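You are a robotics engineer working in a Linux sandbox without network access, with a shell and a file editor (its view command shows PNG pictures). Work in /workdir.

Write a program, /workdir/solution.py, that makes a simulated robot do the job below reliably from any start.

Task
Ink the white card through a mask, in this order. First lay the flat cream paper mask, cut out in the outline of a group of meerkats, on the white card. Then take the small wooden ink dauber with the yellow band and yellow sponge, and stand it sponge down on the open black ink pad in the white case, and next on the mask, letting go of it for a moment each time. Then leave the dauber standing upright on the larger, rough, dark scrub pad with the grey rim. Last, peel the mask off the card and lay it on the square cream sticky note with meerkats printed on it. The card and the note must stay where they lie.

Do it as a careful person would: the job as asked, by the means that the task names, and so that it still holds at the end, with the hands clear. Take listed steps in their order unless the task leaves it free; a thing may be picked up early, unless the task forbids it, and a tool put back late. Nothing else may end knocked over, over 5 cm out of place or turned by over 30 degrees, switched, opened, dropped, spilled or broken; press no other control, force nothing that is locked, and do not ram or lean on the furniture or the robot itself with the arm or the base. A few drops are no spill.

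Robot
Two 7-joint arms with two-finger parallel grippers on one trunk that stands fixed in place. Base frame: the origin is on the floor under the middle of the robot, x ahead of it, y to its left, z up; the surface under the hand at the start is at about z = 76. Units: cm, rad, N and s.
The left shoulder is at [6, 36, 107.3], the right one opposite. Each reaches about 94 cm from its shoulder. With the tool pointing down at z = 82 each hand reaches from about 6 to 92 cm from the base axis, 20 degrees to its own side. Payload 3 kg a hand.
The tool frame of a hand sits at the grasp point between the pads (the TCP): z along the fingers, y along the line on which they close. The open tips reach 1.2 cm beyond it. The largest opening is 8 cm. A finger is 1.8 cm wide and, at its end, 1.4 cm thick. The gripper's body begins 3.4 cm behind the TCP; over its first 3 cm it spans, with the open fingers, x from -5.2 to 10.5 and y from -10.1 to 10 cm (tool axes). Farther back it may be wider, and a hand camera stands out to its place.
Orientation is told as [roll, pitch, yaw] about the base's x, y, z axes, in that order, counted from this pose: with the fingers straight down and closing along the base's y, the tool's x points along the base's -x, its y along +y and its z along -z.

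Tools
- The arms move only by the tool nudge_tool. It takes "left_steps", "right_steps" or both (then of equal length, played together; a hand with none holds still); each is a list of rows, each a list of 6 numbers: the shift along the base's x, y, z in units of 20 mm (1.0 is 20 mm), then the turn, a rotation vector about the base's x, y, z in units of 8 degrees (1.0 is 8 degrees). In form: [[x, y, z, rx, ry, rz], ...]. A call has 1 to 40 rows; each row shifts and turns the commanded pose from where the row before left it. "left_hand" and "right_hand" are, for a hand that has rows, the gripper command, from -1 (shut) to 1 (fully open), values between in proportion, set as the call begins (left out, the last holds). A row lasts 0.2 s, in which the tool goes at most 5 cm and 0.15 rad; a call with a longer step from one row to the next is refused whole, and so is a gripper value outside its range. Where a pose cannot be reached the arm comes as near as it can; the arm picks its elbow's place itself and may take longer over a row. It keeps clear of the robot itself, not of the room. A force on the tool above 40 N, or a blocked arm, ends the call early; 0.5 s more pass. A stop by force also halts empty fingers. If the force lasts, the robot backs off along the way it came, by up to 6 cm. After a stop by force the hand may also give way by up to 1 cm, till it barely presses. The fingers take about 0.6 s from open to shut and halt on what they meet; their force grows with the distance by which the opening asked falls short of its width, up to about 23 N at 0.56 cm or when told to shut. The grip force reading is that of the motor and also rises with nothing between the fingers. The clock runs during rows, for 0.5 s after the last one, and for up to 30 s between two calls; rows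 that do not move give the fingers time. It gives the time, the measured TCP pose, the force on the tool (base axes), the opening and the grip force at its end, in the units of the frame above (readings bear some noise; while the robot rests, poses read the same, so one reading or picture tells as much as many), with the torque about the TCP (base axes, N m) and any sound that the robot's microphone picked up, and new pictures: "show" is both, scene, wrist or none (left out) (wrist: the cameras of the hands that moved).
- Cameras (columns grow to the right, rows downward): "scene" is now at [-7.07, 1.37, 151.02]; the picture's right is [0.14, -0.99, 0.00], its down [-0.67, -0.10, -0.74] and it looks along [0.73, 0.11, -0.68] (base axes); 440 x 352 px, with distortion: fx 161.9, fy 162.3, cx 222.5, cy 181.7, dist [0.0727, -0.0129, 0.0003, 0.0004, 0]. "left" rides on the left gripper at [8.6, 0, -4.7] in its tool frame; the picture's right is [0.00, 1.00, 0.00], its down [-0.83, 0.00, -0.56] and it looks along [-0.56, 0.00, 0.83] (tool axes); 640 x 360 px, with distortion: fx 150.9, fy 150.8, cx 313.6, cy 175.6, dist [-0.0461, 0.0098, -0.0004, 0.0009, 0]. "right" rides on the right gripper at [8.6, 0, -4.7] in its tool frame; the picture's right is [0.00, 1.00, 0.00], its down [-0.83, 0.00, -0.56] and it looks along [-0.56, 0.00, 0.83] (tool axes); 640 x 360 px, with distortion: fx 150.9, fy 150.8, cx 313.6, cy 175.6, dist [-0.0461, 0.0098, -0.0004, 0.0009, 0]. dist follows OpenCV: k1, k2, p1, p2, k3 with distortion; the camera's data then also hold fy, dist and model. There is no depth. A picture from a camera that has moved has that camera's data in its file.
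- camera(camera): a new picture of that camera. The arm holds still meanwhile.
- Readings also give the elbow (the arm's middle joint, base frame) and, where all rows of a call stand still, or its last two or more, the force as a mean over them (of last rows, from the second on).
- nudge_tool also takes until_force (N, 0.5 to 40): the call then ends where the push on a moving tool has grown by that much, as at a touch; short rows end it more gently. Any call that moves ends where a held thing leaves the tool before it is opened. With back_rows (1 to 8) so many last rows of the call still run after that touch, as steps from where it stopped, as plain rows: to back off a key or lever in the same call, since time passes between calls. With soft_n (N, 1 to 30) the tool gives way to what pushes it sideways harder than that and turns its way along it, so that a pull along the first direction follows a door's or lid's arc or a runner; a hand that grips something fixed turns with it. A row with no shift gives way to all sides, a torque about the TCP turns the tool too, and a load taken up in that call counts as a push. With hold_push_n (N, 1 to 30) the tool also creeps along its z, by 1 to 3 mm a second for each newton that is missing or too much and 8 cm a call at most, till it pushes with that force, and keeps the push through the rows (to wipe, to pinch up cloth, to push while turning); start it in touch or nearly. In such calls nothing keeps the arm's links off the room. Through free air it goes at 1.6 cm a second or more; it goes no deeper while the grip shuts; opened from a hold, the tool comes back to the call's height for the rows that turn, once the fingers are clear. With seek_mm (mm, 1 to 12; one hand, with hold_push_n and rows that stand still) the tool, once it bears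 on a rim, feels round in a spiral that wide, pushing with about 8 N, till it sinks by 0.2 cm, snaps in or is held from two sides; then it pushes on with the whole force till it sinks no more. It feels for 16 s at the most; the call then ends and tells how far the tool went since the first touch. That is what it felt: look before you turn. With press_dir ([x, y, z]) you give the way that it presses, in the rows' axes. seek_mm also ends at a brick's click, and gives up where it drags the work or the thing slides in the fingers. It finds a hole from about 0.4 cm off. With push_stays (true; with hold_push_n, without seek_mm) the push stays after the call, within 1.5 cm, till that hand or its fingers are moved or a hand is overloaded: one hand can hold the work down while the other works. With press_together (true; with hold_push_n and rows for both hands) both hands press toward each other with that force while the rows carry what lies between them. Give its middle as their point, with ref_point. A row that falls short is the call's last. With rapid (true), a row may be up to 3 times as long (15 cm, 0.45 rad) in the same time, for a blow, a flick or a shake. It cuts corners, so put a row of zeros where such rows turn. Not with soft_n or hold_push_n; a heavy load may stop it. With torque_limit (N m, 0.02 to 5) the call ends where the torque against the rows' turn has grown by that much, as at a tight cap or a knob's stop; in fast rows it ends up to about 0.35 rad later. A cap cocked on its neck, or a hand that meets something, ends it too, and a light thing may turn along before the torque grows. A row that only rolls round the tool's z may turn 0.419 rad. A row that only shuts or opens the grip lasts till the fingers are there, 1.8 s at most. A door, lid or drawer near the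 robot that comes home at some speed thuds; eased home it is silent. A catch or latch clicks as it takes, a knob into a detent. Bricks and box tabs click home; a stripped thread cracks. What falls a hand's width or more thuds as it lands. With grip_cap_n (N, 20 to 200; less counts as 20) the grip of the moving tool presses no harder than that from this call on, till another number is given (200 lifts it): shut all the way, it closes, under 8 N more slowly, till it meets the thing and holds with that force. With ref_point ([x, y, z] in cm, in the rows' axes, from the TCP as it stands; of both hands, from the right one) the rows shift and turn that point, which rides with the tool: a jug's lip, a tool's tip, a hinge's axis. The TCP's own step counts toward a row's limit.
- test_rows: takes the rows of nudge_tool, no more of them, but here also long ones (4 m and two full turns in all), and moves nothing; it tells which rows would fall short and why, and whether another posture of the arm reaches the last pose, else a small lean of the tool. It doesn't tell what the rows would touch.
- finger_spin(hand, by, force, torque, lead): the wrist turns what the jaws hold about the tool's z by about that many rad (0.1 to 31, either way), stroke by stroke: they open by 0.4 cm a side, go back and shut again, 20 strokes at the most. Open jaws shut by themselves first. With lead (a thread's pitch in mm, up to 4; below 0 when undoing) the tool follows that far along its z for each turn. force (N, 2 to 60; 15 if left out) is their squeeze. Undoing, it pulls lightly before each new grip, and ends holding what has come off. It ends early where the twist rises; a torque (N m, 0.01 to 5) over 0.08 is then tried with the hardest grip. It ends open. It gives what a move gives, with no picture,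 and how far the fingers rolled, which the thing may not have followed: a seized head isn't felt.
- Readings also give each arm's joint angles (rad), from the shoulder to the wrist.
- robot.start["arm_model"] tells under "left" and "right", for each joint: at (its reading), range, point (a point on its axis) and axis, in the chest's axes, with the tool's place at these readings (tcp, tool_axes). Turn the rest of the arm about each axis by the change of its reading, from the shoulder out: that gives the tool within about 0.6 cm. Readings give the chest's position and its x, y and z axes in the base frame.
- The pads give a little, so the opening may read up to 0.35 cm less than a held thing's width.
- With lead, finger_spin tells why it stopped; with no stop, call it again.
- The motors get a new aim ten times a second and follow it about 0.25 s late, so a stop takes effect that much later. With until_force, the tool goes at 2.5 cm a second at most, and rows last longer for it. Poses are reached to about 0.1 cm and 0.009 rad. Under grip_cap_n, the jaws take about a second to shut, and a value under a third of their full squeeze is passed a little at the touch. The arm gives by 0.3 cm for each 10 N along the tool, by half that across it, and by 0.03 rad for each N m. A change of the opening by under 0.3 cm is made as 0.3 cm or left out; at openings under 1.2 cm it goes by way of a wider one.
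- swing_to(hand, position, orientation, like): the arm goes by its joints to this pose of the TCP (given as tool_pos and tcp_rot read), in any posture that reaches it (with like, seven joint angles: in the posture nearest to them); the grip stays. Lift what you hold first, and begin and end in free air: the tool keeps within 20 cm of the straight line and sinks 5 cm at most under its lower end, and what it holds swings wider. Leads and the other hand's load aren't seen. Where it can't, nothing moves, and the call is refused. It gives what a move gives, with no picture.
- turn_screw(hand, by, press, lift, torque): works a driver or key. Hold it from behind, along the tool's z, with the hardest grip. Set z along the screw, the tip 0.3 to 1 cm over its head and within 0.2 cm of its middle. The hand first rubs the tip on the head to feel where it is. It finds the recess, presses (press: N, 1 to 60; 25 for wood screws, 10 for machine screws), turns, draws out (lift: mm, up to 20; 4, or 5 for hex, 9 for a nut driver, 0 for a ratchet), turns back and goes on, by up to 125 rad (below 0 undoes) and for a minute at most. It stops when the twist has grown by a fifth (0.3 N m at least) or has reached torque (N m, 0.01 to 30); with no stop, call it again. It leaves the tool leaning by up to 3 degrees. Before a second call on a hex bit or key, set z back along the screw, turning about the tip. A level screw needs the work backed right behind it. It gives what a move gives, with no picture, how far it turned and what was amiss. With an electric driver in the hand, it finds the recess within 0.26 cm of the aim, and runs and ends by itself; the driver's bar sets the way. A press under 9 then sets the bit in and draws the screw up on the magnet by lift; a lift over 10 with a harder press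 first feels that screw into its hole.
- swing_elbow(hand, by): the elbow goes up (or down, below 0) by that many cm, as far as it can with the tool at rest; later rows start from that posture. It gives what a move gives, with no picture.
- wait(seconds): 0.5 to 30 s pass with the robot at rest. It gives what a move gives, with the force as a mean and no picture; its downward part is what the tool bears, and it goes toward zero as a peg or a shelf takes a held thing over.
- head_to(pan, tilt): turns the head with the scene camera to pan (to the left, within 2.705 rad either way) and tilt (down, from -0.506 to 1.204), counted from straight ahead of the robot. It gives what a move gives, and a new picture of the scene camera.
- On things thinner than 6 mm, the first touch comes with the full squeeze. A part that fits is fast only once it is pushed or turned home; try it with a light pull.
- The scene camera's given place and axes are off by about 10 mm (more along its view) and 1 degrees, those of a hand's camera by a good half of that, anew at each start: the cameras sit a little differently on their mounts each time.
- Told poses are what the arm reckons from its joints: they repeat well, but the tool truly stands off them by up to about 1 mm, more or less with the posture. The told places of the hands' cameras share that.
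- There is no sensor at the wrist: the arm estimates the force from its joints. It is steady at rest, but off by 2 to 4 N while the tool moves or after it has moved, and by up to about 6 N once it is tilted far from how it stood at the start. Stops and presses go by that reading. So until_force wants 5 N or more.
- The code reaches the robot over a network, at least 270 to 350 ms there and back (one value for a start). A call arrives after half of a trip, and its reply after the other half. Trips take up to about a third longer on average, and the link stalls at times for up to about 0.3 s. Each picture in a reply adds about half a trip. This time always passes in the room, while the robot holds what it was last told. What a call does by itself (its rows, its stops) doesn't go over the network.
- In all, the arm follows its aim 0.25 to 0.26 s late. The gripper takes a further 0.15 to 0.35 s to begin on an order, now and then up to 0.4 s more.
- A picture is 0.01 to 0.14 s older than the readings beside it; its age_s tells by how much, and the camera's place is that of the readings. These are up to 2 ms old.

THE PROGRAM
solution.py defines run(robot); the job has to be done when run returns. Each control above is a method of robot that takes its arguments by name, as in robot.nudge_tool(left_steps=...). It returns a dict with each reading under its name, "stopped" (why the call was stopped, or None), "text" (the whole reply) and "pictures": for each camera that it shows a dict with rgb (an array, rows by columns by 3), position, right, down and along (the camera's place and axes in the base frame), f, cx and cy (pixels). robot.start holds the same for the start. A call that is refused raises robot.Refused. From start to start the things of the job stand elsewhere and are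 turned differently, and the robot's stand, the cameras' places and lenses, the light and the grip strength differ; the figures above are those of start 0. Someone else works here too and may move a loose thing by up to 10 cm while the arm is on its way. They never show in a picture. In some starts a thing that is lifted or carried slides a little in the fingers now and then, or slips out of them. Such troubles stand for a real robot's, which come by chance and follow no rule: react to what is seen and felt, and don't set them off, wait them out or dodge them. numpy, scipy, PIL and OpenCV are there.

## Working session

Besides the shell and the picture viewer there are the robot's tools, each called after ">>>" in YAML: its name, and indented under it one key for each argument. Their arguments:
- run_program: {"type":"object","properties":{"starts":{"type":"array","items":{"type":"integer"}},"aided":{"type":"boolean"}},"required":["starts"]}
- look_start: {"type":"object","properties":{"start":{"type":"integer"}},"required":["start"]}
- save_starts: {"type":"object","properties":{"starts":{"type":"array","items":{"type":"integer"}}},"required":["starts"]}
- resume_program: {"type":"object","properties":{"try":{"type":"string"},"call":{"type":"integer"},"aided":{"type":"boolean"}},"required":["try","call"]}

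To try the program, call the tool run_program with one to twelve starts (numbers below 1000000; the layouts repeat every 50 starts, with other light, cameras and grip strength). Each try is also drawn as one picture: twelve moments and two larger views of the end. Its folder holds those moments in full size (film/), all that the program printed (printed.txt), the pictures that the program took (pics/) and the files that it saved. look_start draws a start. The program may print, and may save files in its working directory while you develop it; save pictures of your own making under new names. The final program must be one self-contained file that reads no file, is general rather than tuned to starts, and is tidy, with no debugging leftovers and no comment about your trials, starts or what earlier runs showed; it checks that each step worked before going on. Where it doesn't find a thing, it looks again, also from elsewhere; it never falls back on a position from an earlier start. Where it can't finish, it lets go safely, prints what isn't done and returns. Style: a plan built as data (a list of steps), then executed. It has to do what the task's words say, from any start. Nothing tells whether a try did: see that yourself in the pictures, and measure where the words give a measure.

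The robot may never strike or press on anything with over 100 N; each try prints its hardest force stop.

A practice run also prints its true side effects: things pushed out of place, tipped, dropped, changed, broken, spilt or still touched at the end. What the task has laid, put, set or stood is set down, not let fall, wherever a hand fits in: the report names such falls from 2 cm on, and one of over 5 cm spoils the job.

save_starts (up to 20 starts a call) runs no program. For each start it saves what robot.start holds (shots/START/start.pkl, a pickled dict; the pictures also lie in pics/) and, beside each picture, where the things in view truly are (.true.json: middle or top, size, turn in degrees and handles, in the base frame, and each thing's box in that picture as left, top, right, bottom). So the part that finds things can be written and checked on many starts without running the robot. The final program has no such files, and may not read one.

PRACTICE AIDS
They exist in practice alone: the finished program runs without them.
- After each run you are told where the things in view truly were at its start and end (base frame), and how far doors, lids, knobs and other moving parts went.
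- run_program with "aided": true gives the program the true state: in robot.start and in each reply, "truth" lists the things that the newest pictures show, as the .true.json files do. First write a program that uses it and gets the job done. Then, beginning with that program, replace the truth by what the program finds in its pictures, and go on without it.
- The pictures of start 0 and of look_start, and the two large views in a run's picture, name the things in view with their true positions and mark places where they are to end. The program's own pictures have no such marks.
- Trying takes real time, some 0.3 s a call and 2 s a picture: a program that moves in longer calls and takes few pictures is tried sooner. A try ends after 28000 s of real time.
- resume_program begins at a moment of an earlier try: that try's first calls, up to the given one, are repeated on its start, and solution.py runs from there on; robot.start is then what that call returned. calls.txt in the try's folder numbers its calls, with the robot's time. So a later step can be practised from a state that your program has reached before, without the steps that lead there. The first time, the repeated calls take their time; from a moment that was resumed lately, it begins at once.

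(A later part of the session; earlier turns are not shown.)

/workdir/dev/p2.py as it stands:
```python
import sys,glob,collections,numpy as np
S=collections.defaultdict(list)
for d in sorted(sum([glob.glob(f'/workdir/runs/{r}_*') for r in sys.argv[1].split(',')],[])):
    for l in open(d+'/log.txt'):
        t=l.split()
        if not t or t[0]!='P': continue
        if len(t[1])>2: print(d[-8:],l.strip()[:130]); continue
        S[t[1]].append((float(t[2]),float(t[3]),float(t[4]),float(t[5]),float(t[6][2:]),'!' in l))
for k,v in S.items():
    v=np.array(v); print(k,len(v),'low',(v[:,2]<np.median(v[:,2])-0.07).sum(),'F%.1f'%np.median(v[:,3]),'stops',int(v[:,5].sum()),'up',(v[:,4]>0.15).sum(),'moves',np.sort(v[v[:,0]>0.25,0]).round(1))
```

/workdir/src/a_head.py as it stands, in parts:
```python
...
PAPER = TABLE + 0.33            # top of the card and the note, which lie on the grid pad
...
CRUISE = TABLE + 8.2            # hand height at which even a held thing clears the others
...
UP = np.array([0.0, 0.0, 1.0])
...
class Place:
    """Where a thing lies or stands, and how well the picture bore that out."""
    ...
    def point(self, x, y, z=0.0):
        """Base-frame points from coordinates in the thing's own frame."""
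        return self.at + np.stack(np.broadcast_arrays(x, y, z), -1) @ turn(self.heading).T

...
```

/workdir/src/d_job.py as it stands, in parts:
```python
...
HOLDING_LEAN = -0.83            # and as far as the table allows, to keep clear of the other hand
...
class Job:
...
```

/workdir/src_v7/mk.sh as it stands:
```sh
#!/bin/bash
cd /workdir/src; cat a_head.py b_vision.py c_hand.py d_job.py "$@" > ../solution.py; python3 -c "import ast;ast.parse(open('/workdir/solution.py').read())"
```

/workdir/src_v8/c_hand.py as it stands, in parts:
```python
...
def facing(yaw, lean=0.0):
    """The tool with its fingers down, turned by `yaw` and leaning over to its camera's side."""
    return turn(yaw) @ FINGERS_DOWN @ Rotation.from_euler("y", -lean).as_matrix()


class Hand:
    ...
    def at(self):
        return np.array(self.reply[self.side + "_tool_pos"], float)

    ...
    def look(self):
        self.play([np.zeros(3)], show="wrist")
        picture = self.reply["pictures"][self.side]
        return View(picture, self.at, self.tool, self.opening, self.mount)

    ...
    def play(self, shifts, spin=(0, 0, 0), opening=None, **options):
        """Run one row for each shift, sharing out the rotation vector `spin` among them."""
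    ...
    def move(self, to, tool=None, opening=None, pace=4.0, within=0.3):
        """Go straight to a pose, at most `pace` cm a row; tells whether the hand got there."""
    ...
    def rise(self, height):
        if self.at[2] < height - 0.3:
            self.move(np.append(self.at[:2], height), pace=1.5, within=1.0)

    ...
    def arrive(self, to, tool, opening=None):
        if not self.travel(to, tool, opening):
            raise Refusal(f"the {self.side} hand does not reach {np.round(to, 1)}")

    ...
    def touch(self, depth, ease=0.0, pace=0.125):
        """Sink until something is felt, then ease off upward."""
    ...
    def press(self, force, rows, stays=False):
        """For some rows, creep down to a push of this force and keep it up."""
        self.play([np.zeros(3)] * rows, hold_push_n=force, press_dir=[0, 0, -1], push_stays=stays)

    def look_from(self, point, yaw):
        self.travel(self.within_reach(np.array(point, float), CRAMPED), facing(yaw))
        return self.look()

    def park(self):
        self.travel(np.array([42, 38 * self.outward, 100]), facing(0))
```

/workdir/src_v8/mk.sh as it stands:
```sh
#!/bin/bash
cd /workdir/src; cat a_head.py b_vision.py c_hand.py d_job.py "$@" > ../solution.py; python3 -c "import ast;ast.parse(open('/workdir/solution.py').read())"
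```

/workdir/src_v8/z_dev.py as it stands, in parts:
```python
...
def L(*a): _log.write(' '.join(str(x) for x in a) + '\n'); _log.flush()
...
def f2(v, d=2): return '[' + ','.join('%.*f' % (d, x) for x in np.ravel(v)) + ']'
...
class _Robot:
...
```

```bash
cd /workdir; cat > src/y_pin2.py <<'EOF'

def _card():
    c = np.array(_truth['white stamped card']['own_corners']); d = c[0] - c[1]
    return Place(np.append(c[:, :2].mean(0), PAPER), math.atan2(d[1], d[0]) - math.pi / 2), c
# name: lean, pace (0: creep by hold_push), y, opening
_V = {'A': (-0.83, 0.06, 6.05, 6.4), 'G': (-0.83, 0.02, 6.05, 6.4), 'H': (-0.83, 0, 6.05, 6.4), 'M': (-0.45, 0.06, 5.8, 6.4), 'U': (0.0, 0.06, 5.0, 6.4)}
_N, _REP = 3, 8
def _free(job, h):
    r = job.hand; card = _card()[0]
    h.play([-0.2 * UP] * 4)
    r.arrive(card.point(0, -5, 3.5), facing(card.heading + math.pi / 2), 3.0); r.touch(3.0); r.press(8, 6, stays=True)
    h.play([0.25 * UP] * 6, show='wrist'); L('P freed', f2(_card()[1], 1), f2(h.reply['left_contact_force'], 0))
    r.rise(CRUISE); r.park(); h.look(); L('P after', f2(_card()[1], 1))
    return _card()[1][:, 2].max() - PAPER < 0.2
def run(robot):
    robot = _Robot(robot); job = Job(robot); h = job.helper
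    rng = np.random.default_rng(int(robot.start['left_tool_pos'][0] * 100))
    job.hand.park()
    h.look_from((55, 10, 95), 0); card, c0 = _card()
    h.arrive(card.point(0, 6, 2.5), facing(card.heading - h.yaw, HOLDING_LEAN), 6.4)
    t0 = time.time()
    for k in range(_N):
      for name, (lean, pace, y, w) in _V.items():
        low = 1.2 * math.cos(lean) + 0.9 * abs(math.sin(lean)) + 0.1
        card = _card()[0]; h.move(card.point(0, y, 3.0), facing(card.heading - h.yaw, lean), w)
        for rep in range(_REP):
            card, c0 = _card(); j = rng.normal(0, 1, 3) * (0.15, 0.15, 0.015); tag = ''
            if abs(card.heading) > 0.5: L('P end turned'); return
            try:
                h.move(card.point(j[0], y + j[1], low + 0.4), facing(card.heading + j[2] - h.yaw, lean), w, within=0.15)
                if pace: h.touch(0.75, pace=pace)
                else: h.press(5, 8)
                z0 = h.at[2]; h.press(10, 6)
            except Setback as e: tag = '!40' if 'limit' in str(e) else '!?'; z0 = h.at[2]
            z1, f = h.at[2], h.reply['left_contact_force'][2]
            h.play([0.25 * UP] * 3, show='wrist'); c1 = _card()[1]
            up = c1[:, 2].max() - PAPER
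            L('P', name, '%.2f' % np.linalg.norm(c1 - c0, axis=1).max(), '%.2f %.2f %.1f' % (z0, z1, f), 'up%.1f' % up, tag, _n[0], f2(j), '%.0f' % (time.time() - t0))
            if up > 0.3:
                L('P stuck', name, f2(c1, 1))
                if not _free(job, h): return
EOF
sed -i "s/(v\[:,2\]<np.median(v\[:,2\])-0.07)/(v[:,1]<np.median(v[:,1])-0.07)/; s/'F%.1f'%np.median(v\[:,3\])/'z%.2f'%np.median(v[:,1])/" dev/p2.py; cd src; ./mk.sh z_dev.py y_pin2.py
```

```text
(no output)
```

>>> run_program:
  starts: [123,121,125,108]
  aided: true

```text
start 123: the program ran to its end; ended at 350 s after 175 calls; force stops 2, the hardest at 40 N; side effects: none; picture: runs/101_start123/film.png
truly, at the start (base frame, cm): flat meerkat mask middle [46.4, -5.0, 76.0], its own corners [[45.0, -1.6, 76.0], [45.0, -8.4, 76.0], [48.9, -6.2, 76.0], [49.1, -5.1, 76.0]], 100% lying open; white stamped card middle [60.9, 0.5, 76.3], its own corners [[55.8, 6.9, 76.3], [55.8, -5.8, 76.3], [66.0, -5.8, 76.3], [66.0, 6.9, 76.3]], 100% lying open; yellow ink dauber middle [34.5, -18.1, 78.5], turned 111.0 degrees; black ink pad middle [74.3, -21.2, 77.7], turned -84.0 degrees; stamp scrub pad middle [55.5, 25.1, 76.7], turned 177.0 degrees; stamped sticky note middle [58.8, -14.3, 76.5], its own corners [[55.0, -10.5, 76.3], [55.0, -18.1, 76.3], [62.6, -18.1, 76.8], [62.5, -10.5, 76.8]], 100% lying open; ink pad lid middle [74.3, -21.2, 76.7], turned -84.0 degrees; cream card middle [56.5, -51.0, 76.0], its own corners [[52.5, -46.0, 76.0], [53.1, -56.4, 76.0], [60.5, -56.1, 76.0], [59.9, -45.6, 76.0]], 100% lying open; grid paper pad middle [66.7, -7.1, 76.1], turned -90.0 degrees; lid of the red ink pad middle [69.7, -50.0, 77.7], turned to -0.0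 degrees (shut 0.0, open 170.0); red ink pad middle [70.0, -50.0, 76.7], turned -90.0 degrees; meerkat stamp middle [74.1, 4.4, 78.3], turned -87.0 degrees; large acrylic block middle [74.8, 3.9, 77.1], turned -86.0 degrees; blue cap middle [76.0, 38.0, 77.6], turned -90.0 degrees; blue ink cube middle [76.0, 38.0, 76.8], turned -90.0 degrees
truly, at the end (base frame, cm): flat meerkat mask middle [46.4, -5.0, 76.0], its own corners [[45.0, -1.6, 76.0], [45.0, -8.4, 76.0], [48.9, -6.2, 76.0], [49.1, -5.1, 76.0]], 100% lying open; white stamped card middle [64.9, -4.1, 76.3], its own corners [[56.8, -3.4, 76.3], [66.0, -12.1, 76.3], [73.0, -4.8, 76.3], [63.8, 4.0, 76.3]], 100% lying open; yellow ink dauber middle [34.5, -18.1, 78.5], turned 111.0 degrees; black ink pad middle [74.4, -21.3, 77.7], turned -84.0 degrees; stamp scrub pad middle [55.5, 25.1, 76.7], turned 177.0 degrees; stamped sticky note middle [58.9, -14.3, 76.5], its own corners [[55.2, -10.6, 76.3], [55.2, -18.2, 76.3], [62.7, -18.1, 76.8], [62.7, -10.5, 76.8]], 100% lying open; meerkat stamp middle [74.3, 4.3, 78.3], turned -87.0 degrees; large acrylic block middle [75.0, 3.8, 77.1], turned -87.0 degrees; grid paper pad middle [66.8, -7.1, 76.1], turned -90.0 degrees; cream card middle [56.5, -51.0, 76.0], its own corners [[52.5, -46.0, 76.0], [53.1, -56.4, 76.0], [60.5, -56.1, 76.0], [59.9, -45.6, 76.0]], 100% lying open; ink pad lid middle [74.4, -21.3, 76.7], turned -84.0 degrees; small acrylic block middle [92.0, 15.0, 76.8], turned -95.0 degrees; long acrylic block middle [93.0, 1.0, 76.8], turned -87.0 degrees; grass cling stamp middle [92.6, -11.0, 76.2], turned -84.0 degrees; lid of the red ink pad middle [69.7, -50.0, 77.7], turned to -0.0 degrees (shut 0.0, open 170.0); red ink pad middle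 [70.0, -50.0, 76.7], turned -90.0 degrees
truly, parts that move: lid of the red ink pad turns from 0 (shut) to 170 (open) degrees: -0 at the start, -0 to -0 on the way, -0 at the end

start 121: the program ran to its end; ended at 242 s after 109 calls; force stops 0; side effects: none; picture: runs/101_start121/film.png
truly, at the start (base frame, cm): flat meerkat mask middle [46.4, 5.0, 76.0], its own corners [[45.0, 8.4, 76.0], [45.0, 1.6, 76.0], [48.9, 3.8, 76.0], [49.1, 4.9, 76.0]], 100% lying open; white stamped card middle [60.9, 10.5, 76.3], its own corners [[55.8, 16.9, 76.3], [55.8, 4.2, 76.3], [66.0, 4.2, 76.3], [66.0, 16.9, 76.3]], 100% lying open; yellow ink dauber middle [34.8, -1.4, 78.5], turned 15.0 degrees; black ink pad middle [74.3, -11.2, 77.7], turned -84.0 degrees; stamp scrub pad middle [39.5, 40.0, 76.7], turned -17.0 degrees; stamped sticky note middle [58.8, -4.3, 76.5], its own corners [[55.0, -0.5, 76.3], [55.0, -8.1, 76.3], [62.6, -8.1, 76.8], [62.5, -0.5, 76.8]], 100% lying open; cream card middle [56.5, -41.0, 76.0], its own corners [[52.5, -36.0, 76.0], [53.1, -46.4, 76.0], [60.5, -46.1, 76.0], [59.9, -35.6, 76.0]], 100% lying open; ink pad lid middle [74.3, -11.2, 76.7], turned -84.0 degrees; blue cap middle [76.0, 48.0, 77.6], turned -90.0 degrees; blue ink cube middle [76.0, 48.0, 76.8], turned -90.0 degrees; lid of the red ink pad middle [69.7, -40.0, 77.7], turned to -0.0 degrees (shut 0.0, open 170.0); meerkat stamp middle [74.1, 14.4, 78.3], turned -87.0 degrees; red ink pad middle [70.0, -40.0, 76.7], turned -90.0 degrees; red cap middle [74.0, 55.0, 77.6], turned -90.0 degrees; grid paper pad middle [66.7, 2.9, 76.1], turned -90.0 degrees; large acrylic block middle [74.8, 13.9, 77.1], turned -86.0 degrees
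truly, at the end (base frame, cm): flat meerkat mask middle [46.4, 5.0, 76.0], its own corners [[45.0, 8.4, 76.0], [45.0, 1.6, 76.0], [48.9, 3.8, 76.0], [49.1, 4.9, 76.0]], 100% lying open; white stamped card middle [53.7, 12.5, 76.3], its own corners [[56.8, 20.0, 76.3], [45.7, 13.9, 76.3], [50.6, 5.0, 76.3], [61.7, 11.1, 76.3]], 100% lying open; yellow ink dauber middle [34.8, -1.4, 78.5], turned 15.0 degrees; black ink pad middle [74.3, -11.2, 77.7], turned -84.0 degrees; stamp scrub pad middle [39.5, 40.0, 76.7], turned -17.0 degrees; stamped sticky note middle [58.9, -4.3, 76.5], its own corners [[55.1, -0.5, 76.3], [55.1, -8.1, 76.3], [62.6, -8.1, 76.8], [62.6, -0.5, 76.8]], 100% lying open; meerkat stamp middle [74.3, 14.4, 78.3], turned -87.0 degrees; grid paper pad middle [66.7, 2.9, 76.1], turned -90.0 degrees; large acrylic block middle [74.9, 13.9, 77.1], turned -86.0 degrees; cream card middle [56.5, -41.0, 76.0], its own corners [[52.5, -36.0, 76.0], [53.1, -46.4, 76.0], [60.5, -46.1, 76.0], [59.9, -35.6, 76.0]], 100% lying open; ink pad lid middle [74.3, -11.2, 76.7], turned -84.0 degrees; blue card middle [56.0, -55.0, 76.0], its own corners [[52.7, -49.5, 76.0], [51.9, -60.0, 76.0], [59.3, -60.5, 76.0], [60.0, -50.0, 76.0]], 100% lying open; small acrylic block middle [92.0, 25.0, 76.8], turned -95.0 degrees; long acrylic block middle [93.0, 11.0, 76.8], turned -87.0 degrees; lid of the red ink pad middle [69.7, -40.0, 77.7], turned to -0.0 degrees (shut 0.0, open 170.0); blue cap middle [76.0, 48.0, 77.6], turned -90.0 degrees
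truly, parts that move: lid of the red ink pad turns from 0 (shut) to 170 (open) degrees: -0 at the start, -0 to -0 on the way, -0 at the end; lid of the blue ink pad turns from 0 (shut) to 170 (open) degrees: -0 at the start, -0 to -0 on the way, -0 at the end

start 125: the program ran to its end; ended at 393 s after 196 calls; force stops 4, the hardest at 40 N; side effects: card is still touched; picture: runs/101_start125/film.png
truly, at the start (base frame, cm): flat meerkat mask middle [41.4, 5.0, 76.0], its own corners [[40.0, 8.4, 76.0], [40.0, 1.6, 76.0], [43.9, 3.8, 76.0], [44.1, 4.9, 76.0]], 100% lying open; white stamped card middle [55.9, 10.5, 76.3], its own corners [[50.8, 16.9, 76.3], [50.8, 4.2, 76.3], [61.0, 4.2, 76.3], [61.0, 16.9, 76.3]], 100% lying open; yellow ink dauber middle [51.1, -24.9, 78.5], turned 2.0 degrees; black ink pad middle [69.3, -11.2, 77.7], turned -84.0 degrees; stamp scrub pad middle [24.6, 10.2, 76.7], turned -85.0 degrees; stamped sticky note middle [53.8, -4.3, 76.5], its own corners [[50.0, -0.5, 76.3], [50.0, -8.1, 76.3], [57.6, -8.1, 76.8], [57.5, -0.5, 76.8]], 100% lying open; meerkat stamp middle [69.1, 14.4, 78.3], turned -87.0 degrees; large acrylic block middle [69.8, 13.9, 77.1], turned -86.0 degrees; ink pad lid middle [69.3, -11.2, 76.7], turned -84.0 degrees; grid paper pad middle [61.7, 2.9, 76.1], turned -90.0 degrees; cream card middle [51.5, -41.0, 76.0], its own corners [[47.5, -36.0, 76.0], [48.1, -46.4, 76.0], [55.5, -46.1, 76.0], [54.9, -35.6, 76.0]], 100% lying open; lid of the red ink pad middle [64.7, -40.0, 77.7], turned to -0.0 degrees (shut 0.0, open 170.0); red ink pad middle [65.0, -40.0, 76.7], turned -90.0 degrees; small acrylic block middle [87.0, 25.0, 76.8], turned -95.0 degrees; long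 acrylic block middle [88.0, 11.0, 76.8], turned -87.0 degrees; wooden sun stamp middle [82.5, -37.0, 77.2], turned -86.0 degrees
truly, at the end (base frame, cm): flat meerkat mask middle [41.4, 5.0, 76.0], its own corners [[40.0, 8.4, 76.0], [40.0, 1.6, 76.0], [43.9, 3.8, 76.0], [44.1, 4.9, 76.0]], 100% lying open; white stamped card middle [55.1, 10.3, 79.3], its own corners [[50.4, 16.6, 77.3], [49.8, 4.4, 80.8], [60.0, 4.0, 80.8], [60.4, 16.3, 77.6]], 100% lying open; yellow ink dauber middle [51.1, -24.9, 78.5], turned 2.0 degrees; black ink pad middle [69.4, -11.2, 77.7], turned -84.0 degrees; stamp scrub pad middle [24.6, 10.2, 76.7], turned -85.0 degrees; stamped sticky note middle [53.9, -4.3, 76.5], its own corners [[50.1, -0.5, 76.3], [50.2, -8.1, 76.3], [57.7, -8.1, 76.8], [57.7, -0.5, 76.8]], 100% lying open; meerkat stamp middle [69.3, 14.4, 78.3], turned -87.0 degrees; large acrylic block middle [70.0, 13.9, 77.1], turned -87.0 degrees; grid paper pad middle [61.8, 2.9, 76.1], turned -91.0 degrees; cream card middle [51.5, -41.0, 76.0], its own corners [[47.5, -36.0, 76.0], [48.1, -46.4, 76.0], [55.5, -46.1, 76.0], [54.9, -35.6, 76.0]], 100% lying open; blue card middle [51.0, -55.0, 76.0], its own corners [[47.7, -49.5, 76.0], [46.9, -60.0, 76.0], [54.3, -60.5, 76.0], [55.0, -50.0, 76.0]], 100% lying open; ink pad lid middle [69.4, -11.2, 76.7], turned -84.0 degrees; lid of the red ink pad middle [64.7, -40.0, 77.7], turned to -0.0 degrees (shut 0.0, open 170.0); red ink pad middle [65.0, -40.0, 76.7], turned -90.0 degrees; small acrylic block middle [87.0, 25.0, 76.8], turned -95.0 degrees; long acrylic block middle [88.0, 11.0, 76.8], turned -87.0 degrees
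truly, parts that move: lid of the red ink pad turns from 0 (shut) to 170 (open) degrees: -0 at the start, -0 to -0 on the way, -0 at the end; lid of the blue ink pad turns from 0 (shut) to 170 (open) degrees: -0 at the start, -0 to -0 on the way, -0 at the end

start 108: the program crashed; ended at 35 s after 18 calls; force stops 1, the hardest at 40 N; side effects: none; picture: runs/101_start108/film.png
truly, at the start (base frame, cm): flat meerkat mask middle [41.4, 0.0, 76.0], its own corners [[40.0, 3.4, 76.0], [40.0, -3.4, 76.0], [43.9, -1.2, 76.0], [44.1, -0.1, 76.0]], 100% lying open; white stamped card middle [55.9, 5.5, 76.3], its own corners [[50.8, 11.9, 76.3], [50.8, -0.8, 76.3], [61.0, -0.8, 76.3], [61.0, 11.9, 76.3]], 100% lying open; yellow ink dauber middle [31.1, -10.2, 78.5], turned -77.0 degrees; black ink pad middle [69.3, -16.2, 77.7], turned -84.0 degrees; stamp scrub pad middle [39.8, 38.3, 76.7], turned 17.0 degrees; stamped sticky note middle [53.8, -9.3, 76.5], its own corners [[50.0, -5.5, 76.3], [50.0, -13.1, 76.3], [57.6, -13.1, 76.8], [57.5, -5.5, 76.8]], 100% lying open; ink pad lid middle [69.3, -16.2, 76.7], turned -84.0 degrees; lid of the red ink pad middle [64.7, -45.0, 77.7], turned to -0.0 degrees (shut 0.0, open 170.0); red ink pad middle [65.0, -45.0, 76.7], turned -90.0 degrees; meerkat stamp middle [69.1, 9.4, 78.3], turned -87.0 degrees; cream card middle [51.5, -46.0, 76.0], its own corners [[47.5, -41.0, 76.0], [48.1, -51.4, 76.0], [55.5, -51.1, 76.0], [54.9, -40.6, 76.0]], 100% lying open; blue cap middle [71.0, 43.0, 77.6], turned -90.0 degrees; blue ink cube middle [71.0, 43.0, 76.8], turned -90.0 degrees; large acrylic block middle [69.8, 8.9, 77.1], turned -86.0 degrees; grid paper pad middle [61.7, -2.1, 76.1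], turned -90.0 degrees; wooden sun stamp middle [82.5, -42.0, 77.2], turned -86.0 degrees
truly, at the end (base frame, cm): flat meerkat mask middle [41.4, 0.0, 76.0], its own corners [[40.0, 3.4, 76.0], [40.0, -3.4, 76.0], [43.9, -1.2, 76.0], [44.1, -0.1, 76.0]], 100% lying open; white stamped card middle [55.9, 5.5, 76.3], its own corners [[50.8, 11.8, 76.3], [50.9, -0.9, 76.3], [61.0, -0.8, 76.3], [61.0, 11.9, 76.3]], 100% lying open; yellow ink dauber middle [31.1, -10.2, 78.5], turned -77.0 degrees; black ink pad middle [69.3, -16.2, 77.7], turned -84.0 degrees; stamp scrub pad middle [39.8, 38.3, 76.7], turned 17.0 degrees; stamped sticky note middle [53.8, -9.3, 76.5], its own corners [[50.0, -5.5, 76.3], [50.1, -13.1, 76.3], [57.6, -13.1, 76.8], [57.5, -5.5, 76.8]], 100% lying open; meerkat stamp middle [69.2, 9.4, 78.3], turned -87.0 degrees; large acrylic block middle [69.8, 8.9, 77.1], turned -86.0 degrees; grid paper pad middle [61.7, -2.1, 76.1], turned -90.0 degrees; cream card middle [51.5, -46.0, 76.0], its own corners [[47.5, -41.0, 76.0], [48.1, -51.4, 76.0], [55.5, -51.1, 76.0], [54.9, -40.6, 76.0]], 100% lying open; ink pad lid middle [69.3, -16.2, 76.7], turned -84.0 degrees; small acrylic block middle [87.0, 20.0, 76.8], turned -95.0 degrees; lid of the red ink pad middle [64.7, -45.0, 77.7], turned to -0.0 degrees (shut 0.0, open 170.0); long acrylic block middle [88.0, 6.0, 76.8], turned -87.0 degrees; red ink pad middle [65.0, -45.0, 76.7], turned -90.0 degrees; blue card middle [51.0, -60.0, 76.0], its own corners [[47.7, -54.5, 76.0], [46.9, -65.0, 76.0], [54.3, -65.5, 76.0], [55.0, -55.0, 76.0]], 100% lying open
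truly, parts that move: lid of the red ink pad turns from 0 (shut) to 170 (open) degrees: -0 at the start, -0 to -0 on the way, -0 at the end
Traceback (most recent call last):
  File "solution.py", line 1210, in run
    h.play([0.25 * UP] * 3, show='wrist'); c1 = _card()[1]
    ~~~~~~^^^^^^^^^^^^^^^^^^^^^^^^^^^^^^^
  File "solution.py", line 502, in play
    self.command(self.robot.nudge_tool, **options)
    ~~~~~~~~~~~~^^^^^^^^^^^^^^^^^^^^^^^^^^^^^^^^^^
  File "solution.py", line 493, in command
    raise Setback(f"the {self.side} hand was {stop}")
<run_path>.Setback: the left hand was stopped in row 3 (left hand): the force on the tool passed its limit at 40 N (the readings are from after the stop); the commanded pose is now the measured one
```

```bash
cd /workdir; python3 dev/p2.py 101; tail -qn1 runs/101_*/log.txt | cut -c1-100
```

```text
start121 P end turned
start123 P end turned
start125 P stuck A [50.2,16.5,76.3,50.0,4.2,79.5,60.2,4.1,79.4,60.2,16.4,76.5]
start125 P freed [50.3,16.6,77.6,50.3,4.0,76.3,60.5,4.0,76.3,60.4,16.6,77.7] [0,-3,-0]
start125 P after [50.4,16.6,77.3,49.8,4.4,80.8,60.0,4.0,80.8,60.4,16.3,77.6]
A 31 low 3 z77.92 stops 1 up 1 moves [ 0.3  1.   3.2 12. ]
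G 24 low 0 z77.92 stops 0 up 0 moves []
H 24 low 0 z77.90 stops 0 up 0 moves [0.6]
M 17 low 0 z77.92 stops 0 up 0 moves [14.3]
U 16 low 0 z77.65 stops 3 up 0 moves [0.6]
  .18 t34 l3 [55.83,11.51,77.92] [-0.002,0.834,1.541] F[-1,1,0] w6.40 g0 q[-0.0,0.6,0.3,2.1,1.3,0.6,
P end turned
P end turned
P after [50.4,16.6,77.3,49.8,4.4,80.8,60.0,4.0,80.8,60.4,16.3,77.6]
```

```bash
cd /workdir; ls; wc -l src/*.py; cat src/mk.sh; cat src/a_head.py
```

```text
dev
layouts.txt
pics
runs
shots
solution.py
src
src_v1
src_v2
src_v3
src_v4
src_v5
src_v6
src_v7
src_v8
start0
tl.py
  128 src/a_head.py
  293 src/b_vision.py
  181 src/c_hand.py
  516 src/d_job.py
   19 src/y_lay.py
   57 src/y_pin.py
   41 src/y_pin2.py
   25 src/y_probe.py
   36 src/y_rim.py
   21 src/y_tw.py
   56 src/z_dev.py
 1373 total
#!/bin/bash
cd /workdir/src; cat a_head.py b_vision.py c_hand.py d_job.py "$@" > ../solution.py; python3 -c "import ast;ast.parse(open('/workdir/solution.py').read())"
"""Ink a card through a paper mask with a two-armed robot.

Lengths are in cm, angles in rad, all in the robot's base frame. Things are found with the hand
cameras, whose mounts are first corrected against the fingertips. The mask is handled by its
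faces only: a fingertip turns up the tall meerkat's head, and that tab is pinched.
"""
import collections
import contextlib
import itertools
import math
from dataclasses import dataclass, replace

import cv2
import numpy as np
from scipy import ndimage, optimize
from scipy.spatial.transform import Rotation

TABLE = 76.0
PAPER = TABLE + 0.33            # top of the card and the note, which lie on the grid pad
FINGER_TIP = 1.18               # how far the fingertips reach beyond the tool's centre point
HAND_HALF_WIDTH = 10.0
CRUISE = TABLE + 8.2            # hand height at which even a held thing clears the others
# Distances from the shoulder's axis with the fingers down: the least, an easy one, the most.
CRAMPED, ROOMY, REACH = 29.0, 35.0, 79.0
UP = np.array([0.0, 0.0, 1.0])
FINGERS_DOWN = np.diag([-1.0, 1.0, -1.0])

# The mask's outline about its middle; x runs from the straight base to the tall meerkat's head.
MASK_OUTLINE = np.array([
    (-1.4, -3.38), (-0.9, -3.33), (-0.39, -2.82), (0.6, -2.61), (0.78, -2.4), (0.81, -1.95),
    (0.63, -1.8), (0.24, -1.95), (-0.57, -1.83), (-0.6, -1.44), (-0.21, -1.0), (0.51, -0.87),
    (1.29, -1.14), (1.68, -0.84), (2.04, -0.84), (2.55, -1.05), (2.8, -0.45), (2.67, -0.09),
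    (2.4, -0.14), (1.41, 0.09), (1.23, 0.27), (1.23, 0.84), (0.72, 0.84), (0.42, 1.02),
    (0.27, 1.32), (0.24, 1.8), (0.57, 2.28), (0.45, 2.97), (0.21, 3.03), (-0.15, 2.61),
    (-0.48, 2.55), (-0.66, 3.09), (-0.96, 3.39), (-1.4, 3.34)])
MASK_BASE, HEAD_TIP, HEAD_Y = -1.4, 2.75, -0.5
INK_SPOT = (-0.3, -0.35)        # on the mask, with the sponge's rim reaching through to the card
CARD_SPOT = (-0.7, -2.35)       # on the card, leaving the other hand room to hold its edge
CARD_EDGE = (0.0, 6.05)
NOTE_FLAT = -1.1                # the middle of the note's flat part; its far end curls up

# The dauber from its sponge up: height, radius and yellowness.
DAUBER_PROFILE = np.array([
    (0.0, 0.9, 1.0), (0.1, 0.97, 1.0), (0.62, 0.97, 1.0), (0.68, 1.02, 0.5), (1.1, 1.0, 0.5),
    (1.6, 0.6, 0.5), (2.8, 0.58, 0.5), (3.95, 0.87, 0.5), (4.0, 0.89, 1.0), (4.6, 0.86, 1.0),
    (4.65, 0.8, 0.5), (5.0, 0.45, 0.5)])
DAUBER_MIDDLE, DAUBER_BAND, DAUBER_RADIUS = 2.5, 4.3, 0.95
WAIST_GRIP, KNOB_GRIP = 2.85, 4.0       # heights of the grasp above the sponge


@dataclass(frozen=True)
class Patch:
    """A rectangle that stands out from its surroundings in one layer of a picture."""
    name: str
    size: tuple
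    z: float
    layer: str
    contrast: float
    rim: tuple = (0.5, 0.5)     # how far the whole thing reaches beyond the rectangle


CARD = Patch("white card", (10.2, 12.7), PAPER, "light", 0.045)
NOTE = Patch("sticky note", (7.6, 7.6), PAPER, "blue", -0.055)
INK_PAD = Patch("ink pad", (9.0, 6.5), TABLE + 2.6, "light", -1.0, (0.7, 1.3))
SCRUB_PAD = Patch("scrub pad", (14.0, 9.5), TABLE + 1.4, "light", -0.8)
PATCHES = {patch.name: patch for patch in (CARD, NOTE, INK_PAD, SCRUB_PAD)}
PAPERS = (CARD.name, NOTE.name)
MASK, DAUBER, SPARE_SPOT = "mask", "dauber", "spare spot"


class Setback(Exception):
    """An attempt did not work out; the step may be tried again, at a cost in patience."""
    cost = 1


class Impasse(Setback):
    """A whole search, or a whole series of grips, has come to nothing."""
    cost = 4


class Refusal(Setback):
    """The robot would not, or could not, make a move."""


class Slip(Setback):
    """What a hand held has left its fingers, about over `point`."""

    def __init__(self, thing, point):
        super().__init__(f"the {thing} slipped out of the fingers")
        self.thing, self.point = thing, point


def turn(angle):
    return Rotation.from_euler("z", angle).as_matrix()


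def wrap(angle, middle=0.0, period=2 * math.pi):
    return (angle - middle + period / 2) % period - period / 2 + middle


@dataclass
class Place:
    """Where a thing lies or stands, and how well the picture bore that out."""
    at: np.ndarray
    heading: float = 0.0
    score: float = 1.0
    fallen: bool = False
    slope: float = 0.0          # how far a dauber is off lying level, or off standing upright

    def point(self, x, y, z=0.0):
        """Base-frame points from coordinates in the thing's own frame."""
        return self.at + np.stack(np.broadcast_arrays(x, y, z), -1) @ turn(self.heading).T

    def along(self, length):
        """The point that far up a dauber from its foot or, if fallen, from under its middle."""
        rise = self.slope if self.fallen else math.pi / 2 - self.slope
        return self.point(length * math.cos(rise), 0, length * math.sin(rise))

    def reversed(self):
        return replace(self, heading=self.heading + math.pi, slope=-self.slope)

    def own(self, point):
        return (np.asarray(point) - self.at) @ turn(self.heading)

    def distance(self, other):
        return float(np.linalg.norm(self.at[:2] - other.at[:2]))
```

```bash
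cd /workdir; cat src/c_hand.py
```

```text
# ---------------------------------------------------------------- moving

def facing(yaw, lean=0.0):
    """The tool with its fingers down, turned by `yaw` and leaning over to its camera's side."""
    return turn(yaw) @ FINGERS_DOWN @ Rotation.from_euler("y", -lean).as_matrix()


class Hand:
    """One arm with its gripper and its camera."""

    def __init__(self, robot, side):
        self.robot, self.side, self.reply = robot, side, robot.start
        self.outward = 1 if side == "left" else -1
        self.yaw = -self.outward * math.pi / 2      # at work the camera looks in from outside
        self.mount = self.wood = self.load = None

    @property
    def at(self):
        return np.array(self.reply[self.side + "_tool_pos"], float)

    @property
    def tool(self):
        angles = self.reply[self.side + "_tcp_rot"]
        return Rotation.from_euler("xyz", angles).as_matrix() @ FINGERS_DOWN

    @property
    def opening(self):
        return float(self.reply[self.side + "_gripper_width"])

    def yaw_of(self, tool):
        """A tool's yaw, counted within the one full turn that the wrist allows."""
        return wrap(math.atan2(-tool[0, 1], tool[1, 1]), -self.outward * math.pi / 3)

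    def look(self):
        self.play([np.zeros(3)], show="wrist")
        picture = self.reply["pictures"][self.side]
        return View(picture, self.at, self.tool, self.opening, self.mount)

    def bearing(self, point):
        """A point's distance and direction from the shoulder's axis."""
        x, y = point[0] - 6.0, point[1] - 36.0 * self.outward
        return math.hypot(x, y), math.atan2(y, x)

    def within_reach(self, point, least=0.0):
        """The nearest point that is neither too far from the shoulder nor nearer than `least`."""
        distance, direction = self.bearing(point)
        return point + (np.clip(distance, least, REACH) - distance) * turn(direction)[:, 0]

    def may_lean(self, place):
        """Whether the hand can lean along a place's heading without its wrist flipping over."""
        distance, direction = self.bearing(place.at)
        return -math.cos(place.heading - direction) < (distance - 32) / 20

    def stance(self, point, lean=0.0):
        """The tool for work at a point; near the shoulder a lean puts the wrist beyond it."""
        if not lean:
            return facing(self.yaw)
        distance, direction = self.bearing(point)
        return facing(direction if distance < ROOMY else -self.yaw, lean)

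    def command(self, control, **options):
        """Call a control that moves this arm, and heed a slip or a stop that was not asked for."""
        try:
            self.reply = control(**options)
        except self.robot.Refused as refusal:
            raise Refusal(f"a move was refused: {refusal}") from refusal
        stop = self.reply["stopped"] or ""
        if self.load and "left the tool" in stop or self.load == DAUBER and self.opening < 0.8:
            thing, self.load = self.load, None
            raise Slip(thing, np.append(self.at[:2], TABLE))
        if stop and "until_force" not in options:
            raise Setback(f"the {self.side} hand was {stop}")

    def play(self, shifts, spin=(0, 0, 0), opening=None, **options):
        """Run one row for each shift, sharing out the rotation vector `spin` among them."""
        share = np.asarray(spin) / len(shifts) / math.radians(8)
        options[self.side + "_steps"] = [[*map(float, np.asarray(shift) / 2), *map(float, share)]
                                         for shift in shifts]
        if opening is not None:
            options[self.side + "_hand"] = opening / 4 - 1
        self.command(self.robot.nudge_tool, **options)

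    def is_at(self, point, tool, within):
        askew = Rotation.from_matrix(tool @ self.tool.T).magnitude()
        return np.linalg.norm(point - self.at) < within and askew < 0.1

    def move(self, to, tool=None, opening=None, pace=4.0, within=0.3):
        """Go straight to a pose, at most `pace` cm a row; tells whether the hand got there."""
        tool = self.tool if tool is None else tool
        for share in (1.0, 0.7, 0.7):
            shift = share * (to - self.at)
            spin = share * Rotation.from_matrix(tool @ self.tool.T).as_rotvec()
            rows = math.ceil(max(np.linalg.norm(shift) / pace, np.linalg.norm(spin) / 0.13, 2))
            rows = min(rows, 40)
            self.play([shift / rows] * rows, spin, opening)
            if self.is_at(to, tool, within):
                return True
        return False

    def rise(self, height):
        if self.at[2] < height - 0.3:
            self.move(np.append(self.at[:2], height), pace=1.5, within=1.0)

    def untwist(self):
        """Go back to the plain posture if work near the shoulder has twisted elbow or wrist."""
        joints = np.abs(self.reply[self.side + "_joint angles"])
        if joints[2] < 0.7 and joints[4] < 2.0:
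            return
        self.rise(CRUISE + (3 if self.load else 7))
        shoulder = -self.outward * self.bearing(self.at)[1]
        wrist = shoulder + self.outward * self.yaw_of(self.tool)
        with contextlib.suppress(Refusal):
            self.command(self.robot.swing_to, hand=self.side, position=self.at.tolist(),
                         orientation=self.reply[self.side + "_tcp_rot"],
                         like=[shoulder, 0.0, 0.0, 2.4, 0.0, 0.8, wrist])

    def travel(self, to, tool, opening=None):
        """Go to a pose over the top of everything on the table, turning only where the arm has
        room for it; tells whether the hand got there."""
        self.rise(CRUISE)
        over = np.append(to[:2], max(to[2], CRUISE))
        start, end = self.within_reach(self.at, ROOMY), self.within_reach(over, ROOMY)
        first, last = self.yaw_of(self.tool), self.yaw_of(tool)
        shares = np.linspace(0, 1, math.ceil(abs(last - first) / 2.0) + 1)[1:-1]
        turning = [(start + share * (end - start), facing(first + share * (last - first)))
                   for share in shares]
        for point, pose in [(start, self.tool), *turning, (end, tool), (over, tool)]:
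            if not self.is_at(point, pose, 1.0):
                self.move(point, pose, opening, 2.5 if self.load else 4.0, within=1.0)
            if point is start:
                self.untwist()
        return self.is_at(over, tool, 1.0) and (
            to[2] >= CRUISE or self.move(to, tool, opening, pace=1.5))

    def arrive(self, to, tool, opening=None):
        if not self.travel(to, tool, opening):
            raise Refusal(f"the {self.side} hand does not reach {np.round(to, 1)}")

    def grip(self, *openings, force=200):
        for opening in openings:
            self.play([np.zeros(3)] * 4, opening=opening, grip_cap_n=force)

    def clasp(self, opening):
        """Shut by way of an opening; should the fingers wedge, the arm gives way and they go on."""
        self.grip(opening)
        try:
            self.grip(0.0)
        except Setback:
            self.grip(0.0)

    def release(self, *openings):
        self.load = None
        self.grip(*openings)

    def touch(self, depth, ease=0.0, pace=0.125):
        """Sink until something is felt, then ease off upward."""
        rows = min(math.ceil(depth / pace), 38)
        self.play([-depth / rows * UP] * rows + [np.zeros(3)] * 2, until_force=5)
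        if not self.reply["stopped"]:
            raise Setback(f"the {self.side} hand felt nothing under it")
        if ease:
            self.play([ease / 2 * UP] * 2)

    def feel_toward(self, point):
        """Go down to a point, or as far as the way is free."""
        self.play([(point - self.at) / 10] * 10, until_force=8)
        if self.reply["stopped"]:
            self.play([0.1 * UP] * 2)

    def press(self, force, rows, stays=False):
        """For some rows, creep down to a push of this force and keep it up."""
        self.play([np.zeros(3)] * rows, hold_push_n=force, press_dir=[0, 0, -1], push_stays=stays)

    def look_from(self, point, yaw):
        self.travel(self.within_reach(np.array(point, float), CRAMPED), facing(yaw))
        return self.look()

    def park(self):
        self.travel(np.array([42, 38 * self.outward, 100]), facing(0))
```

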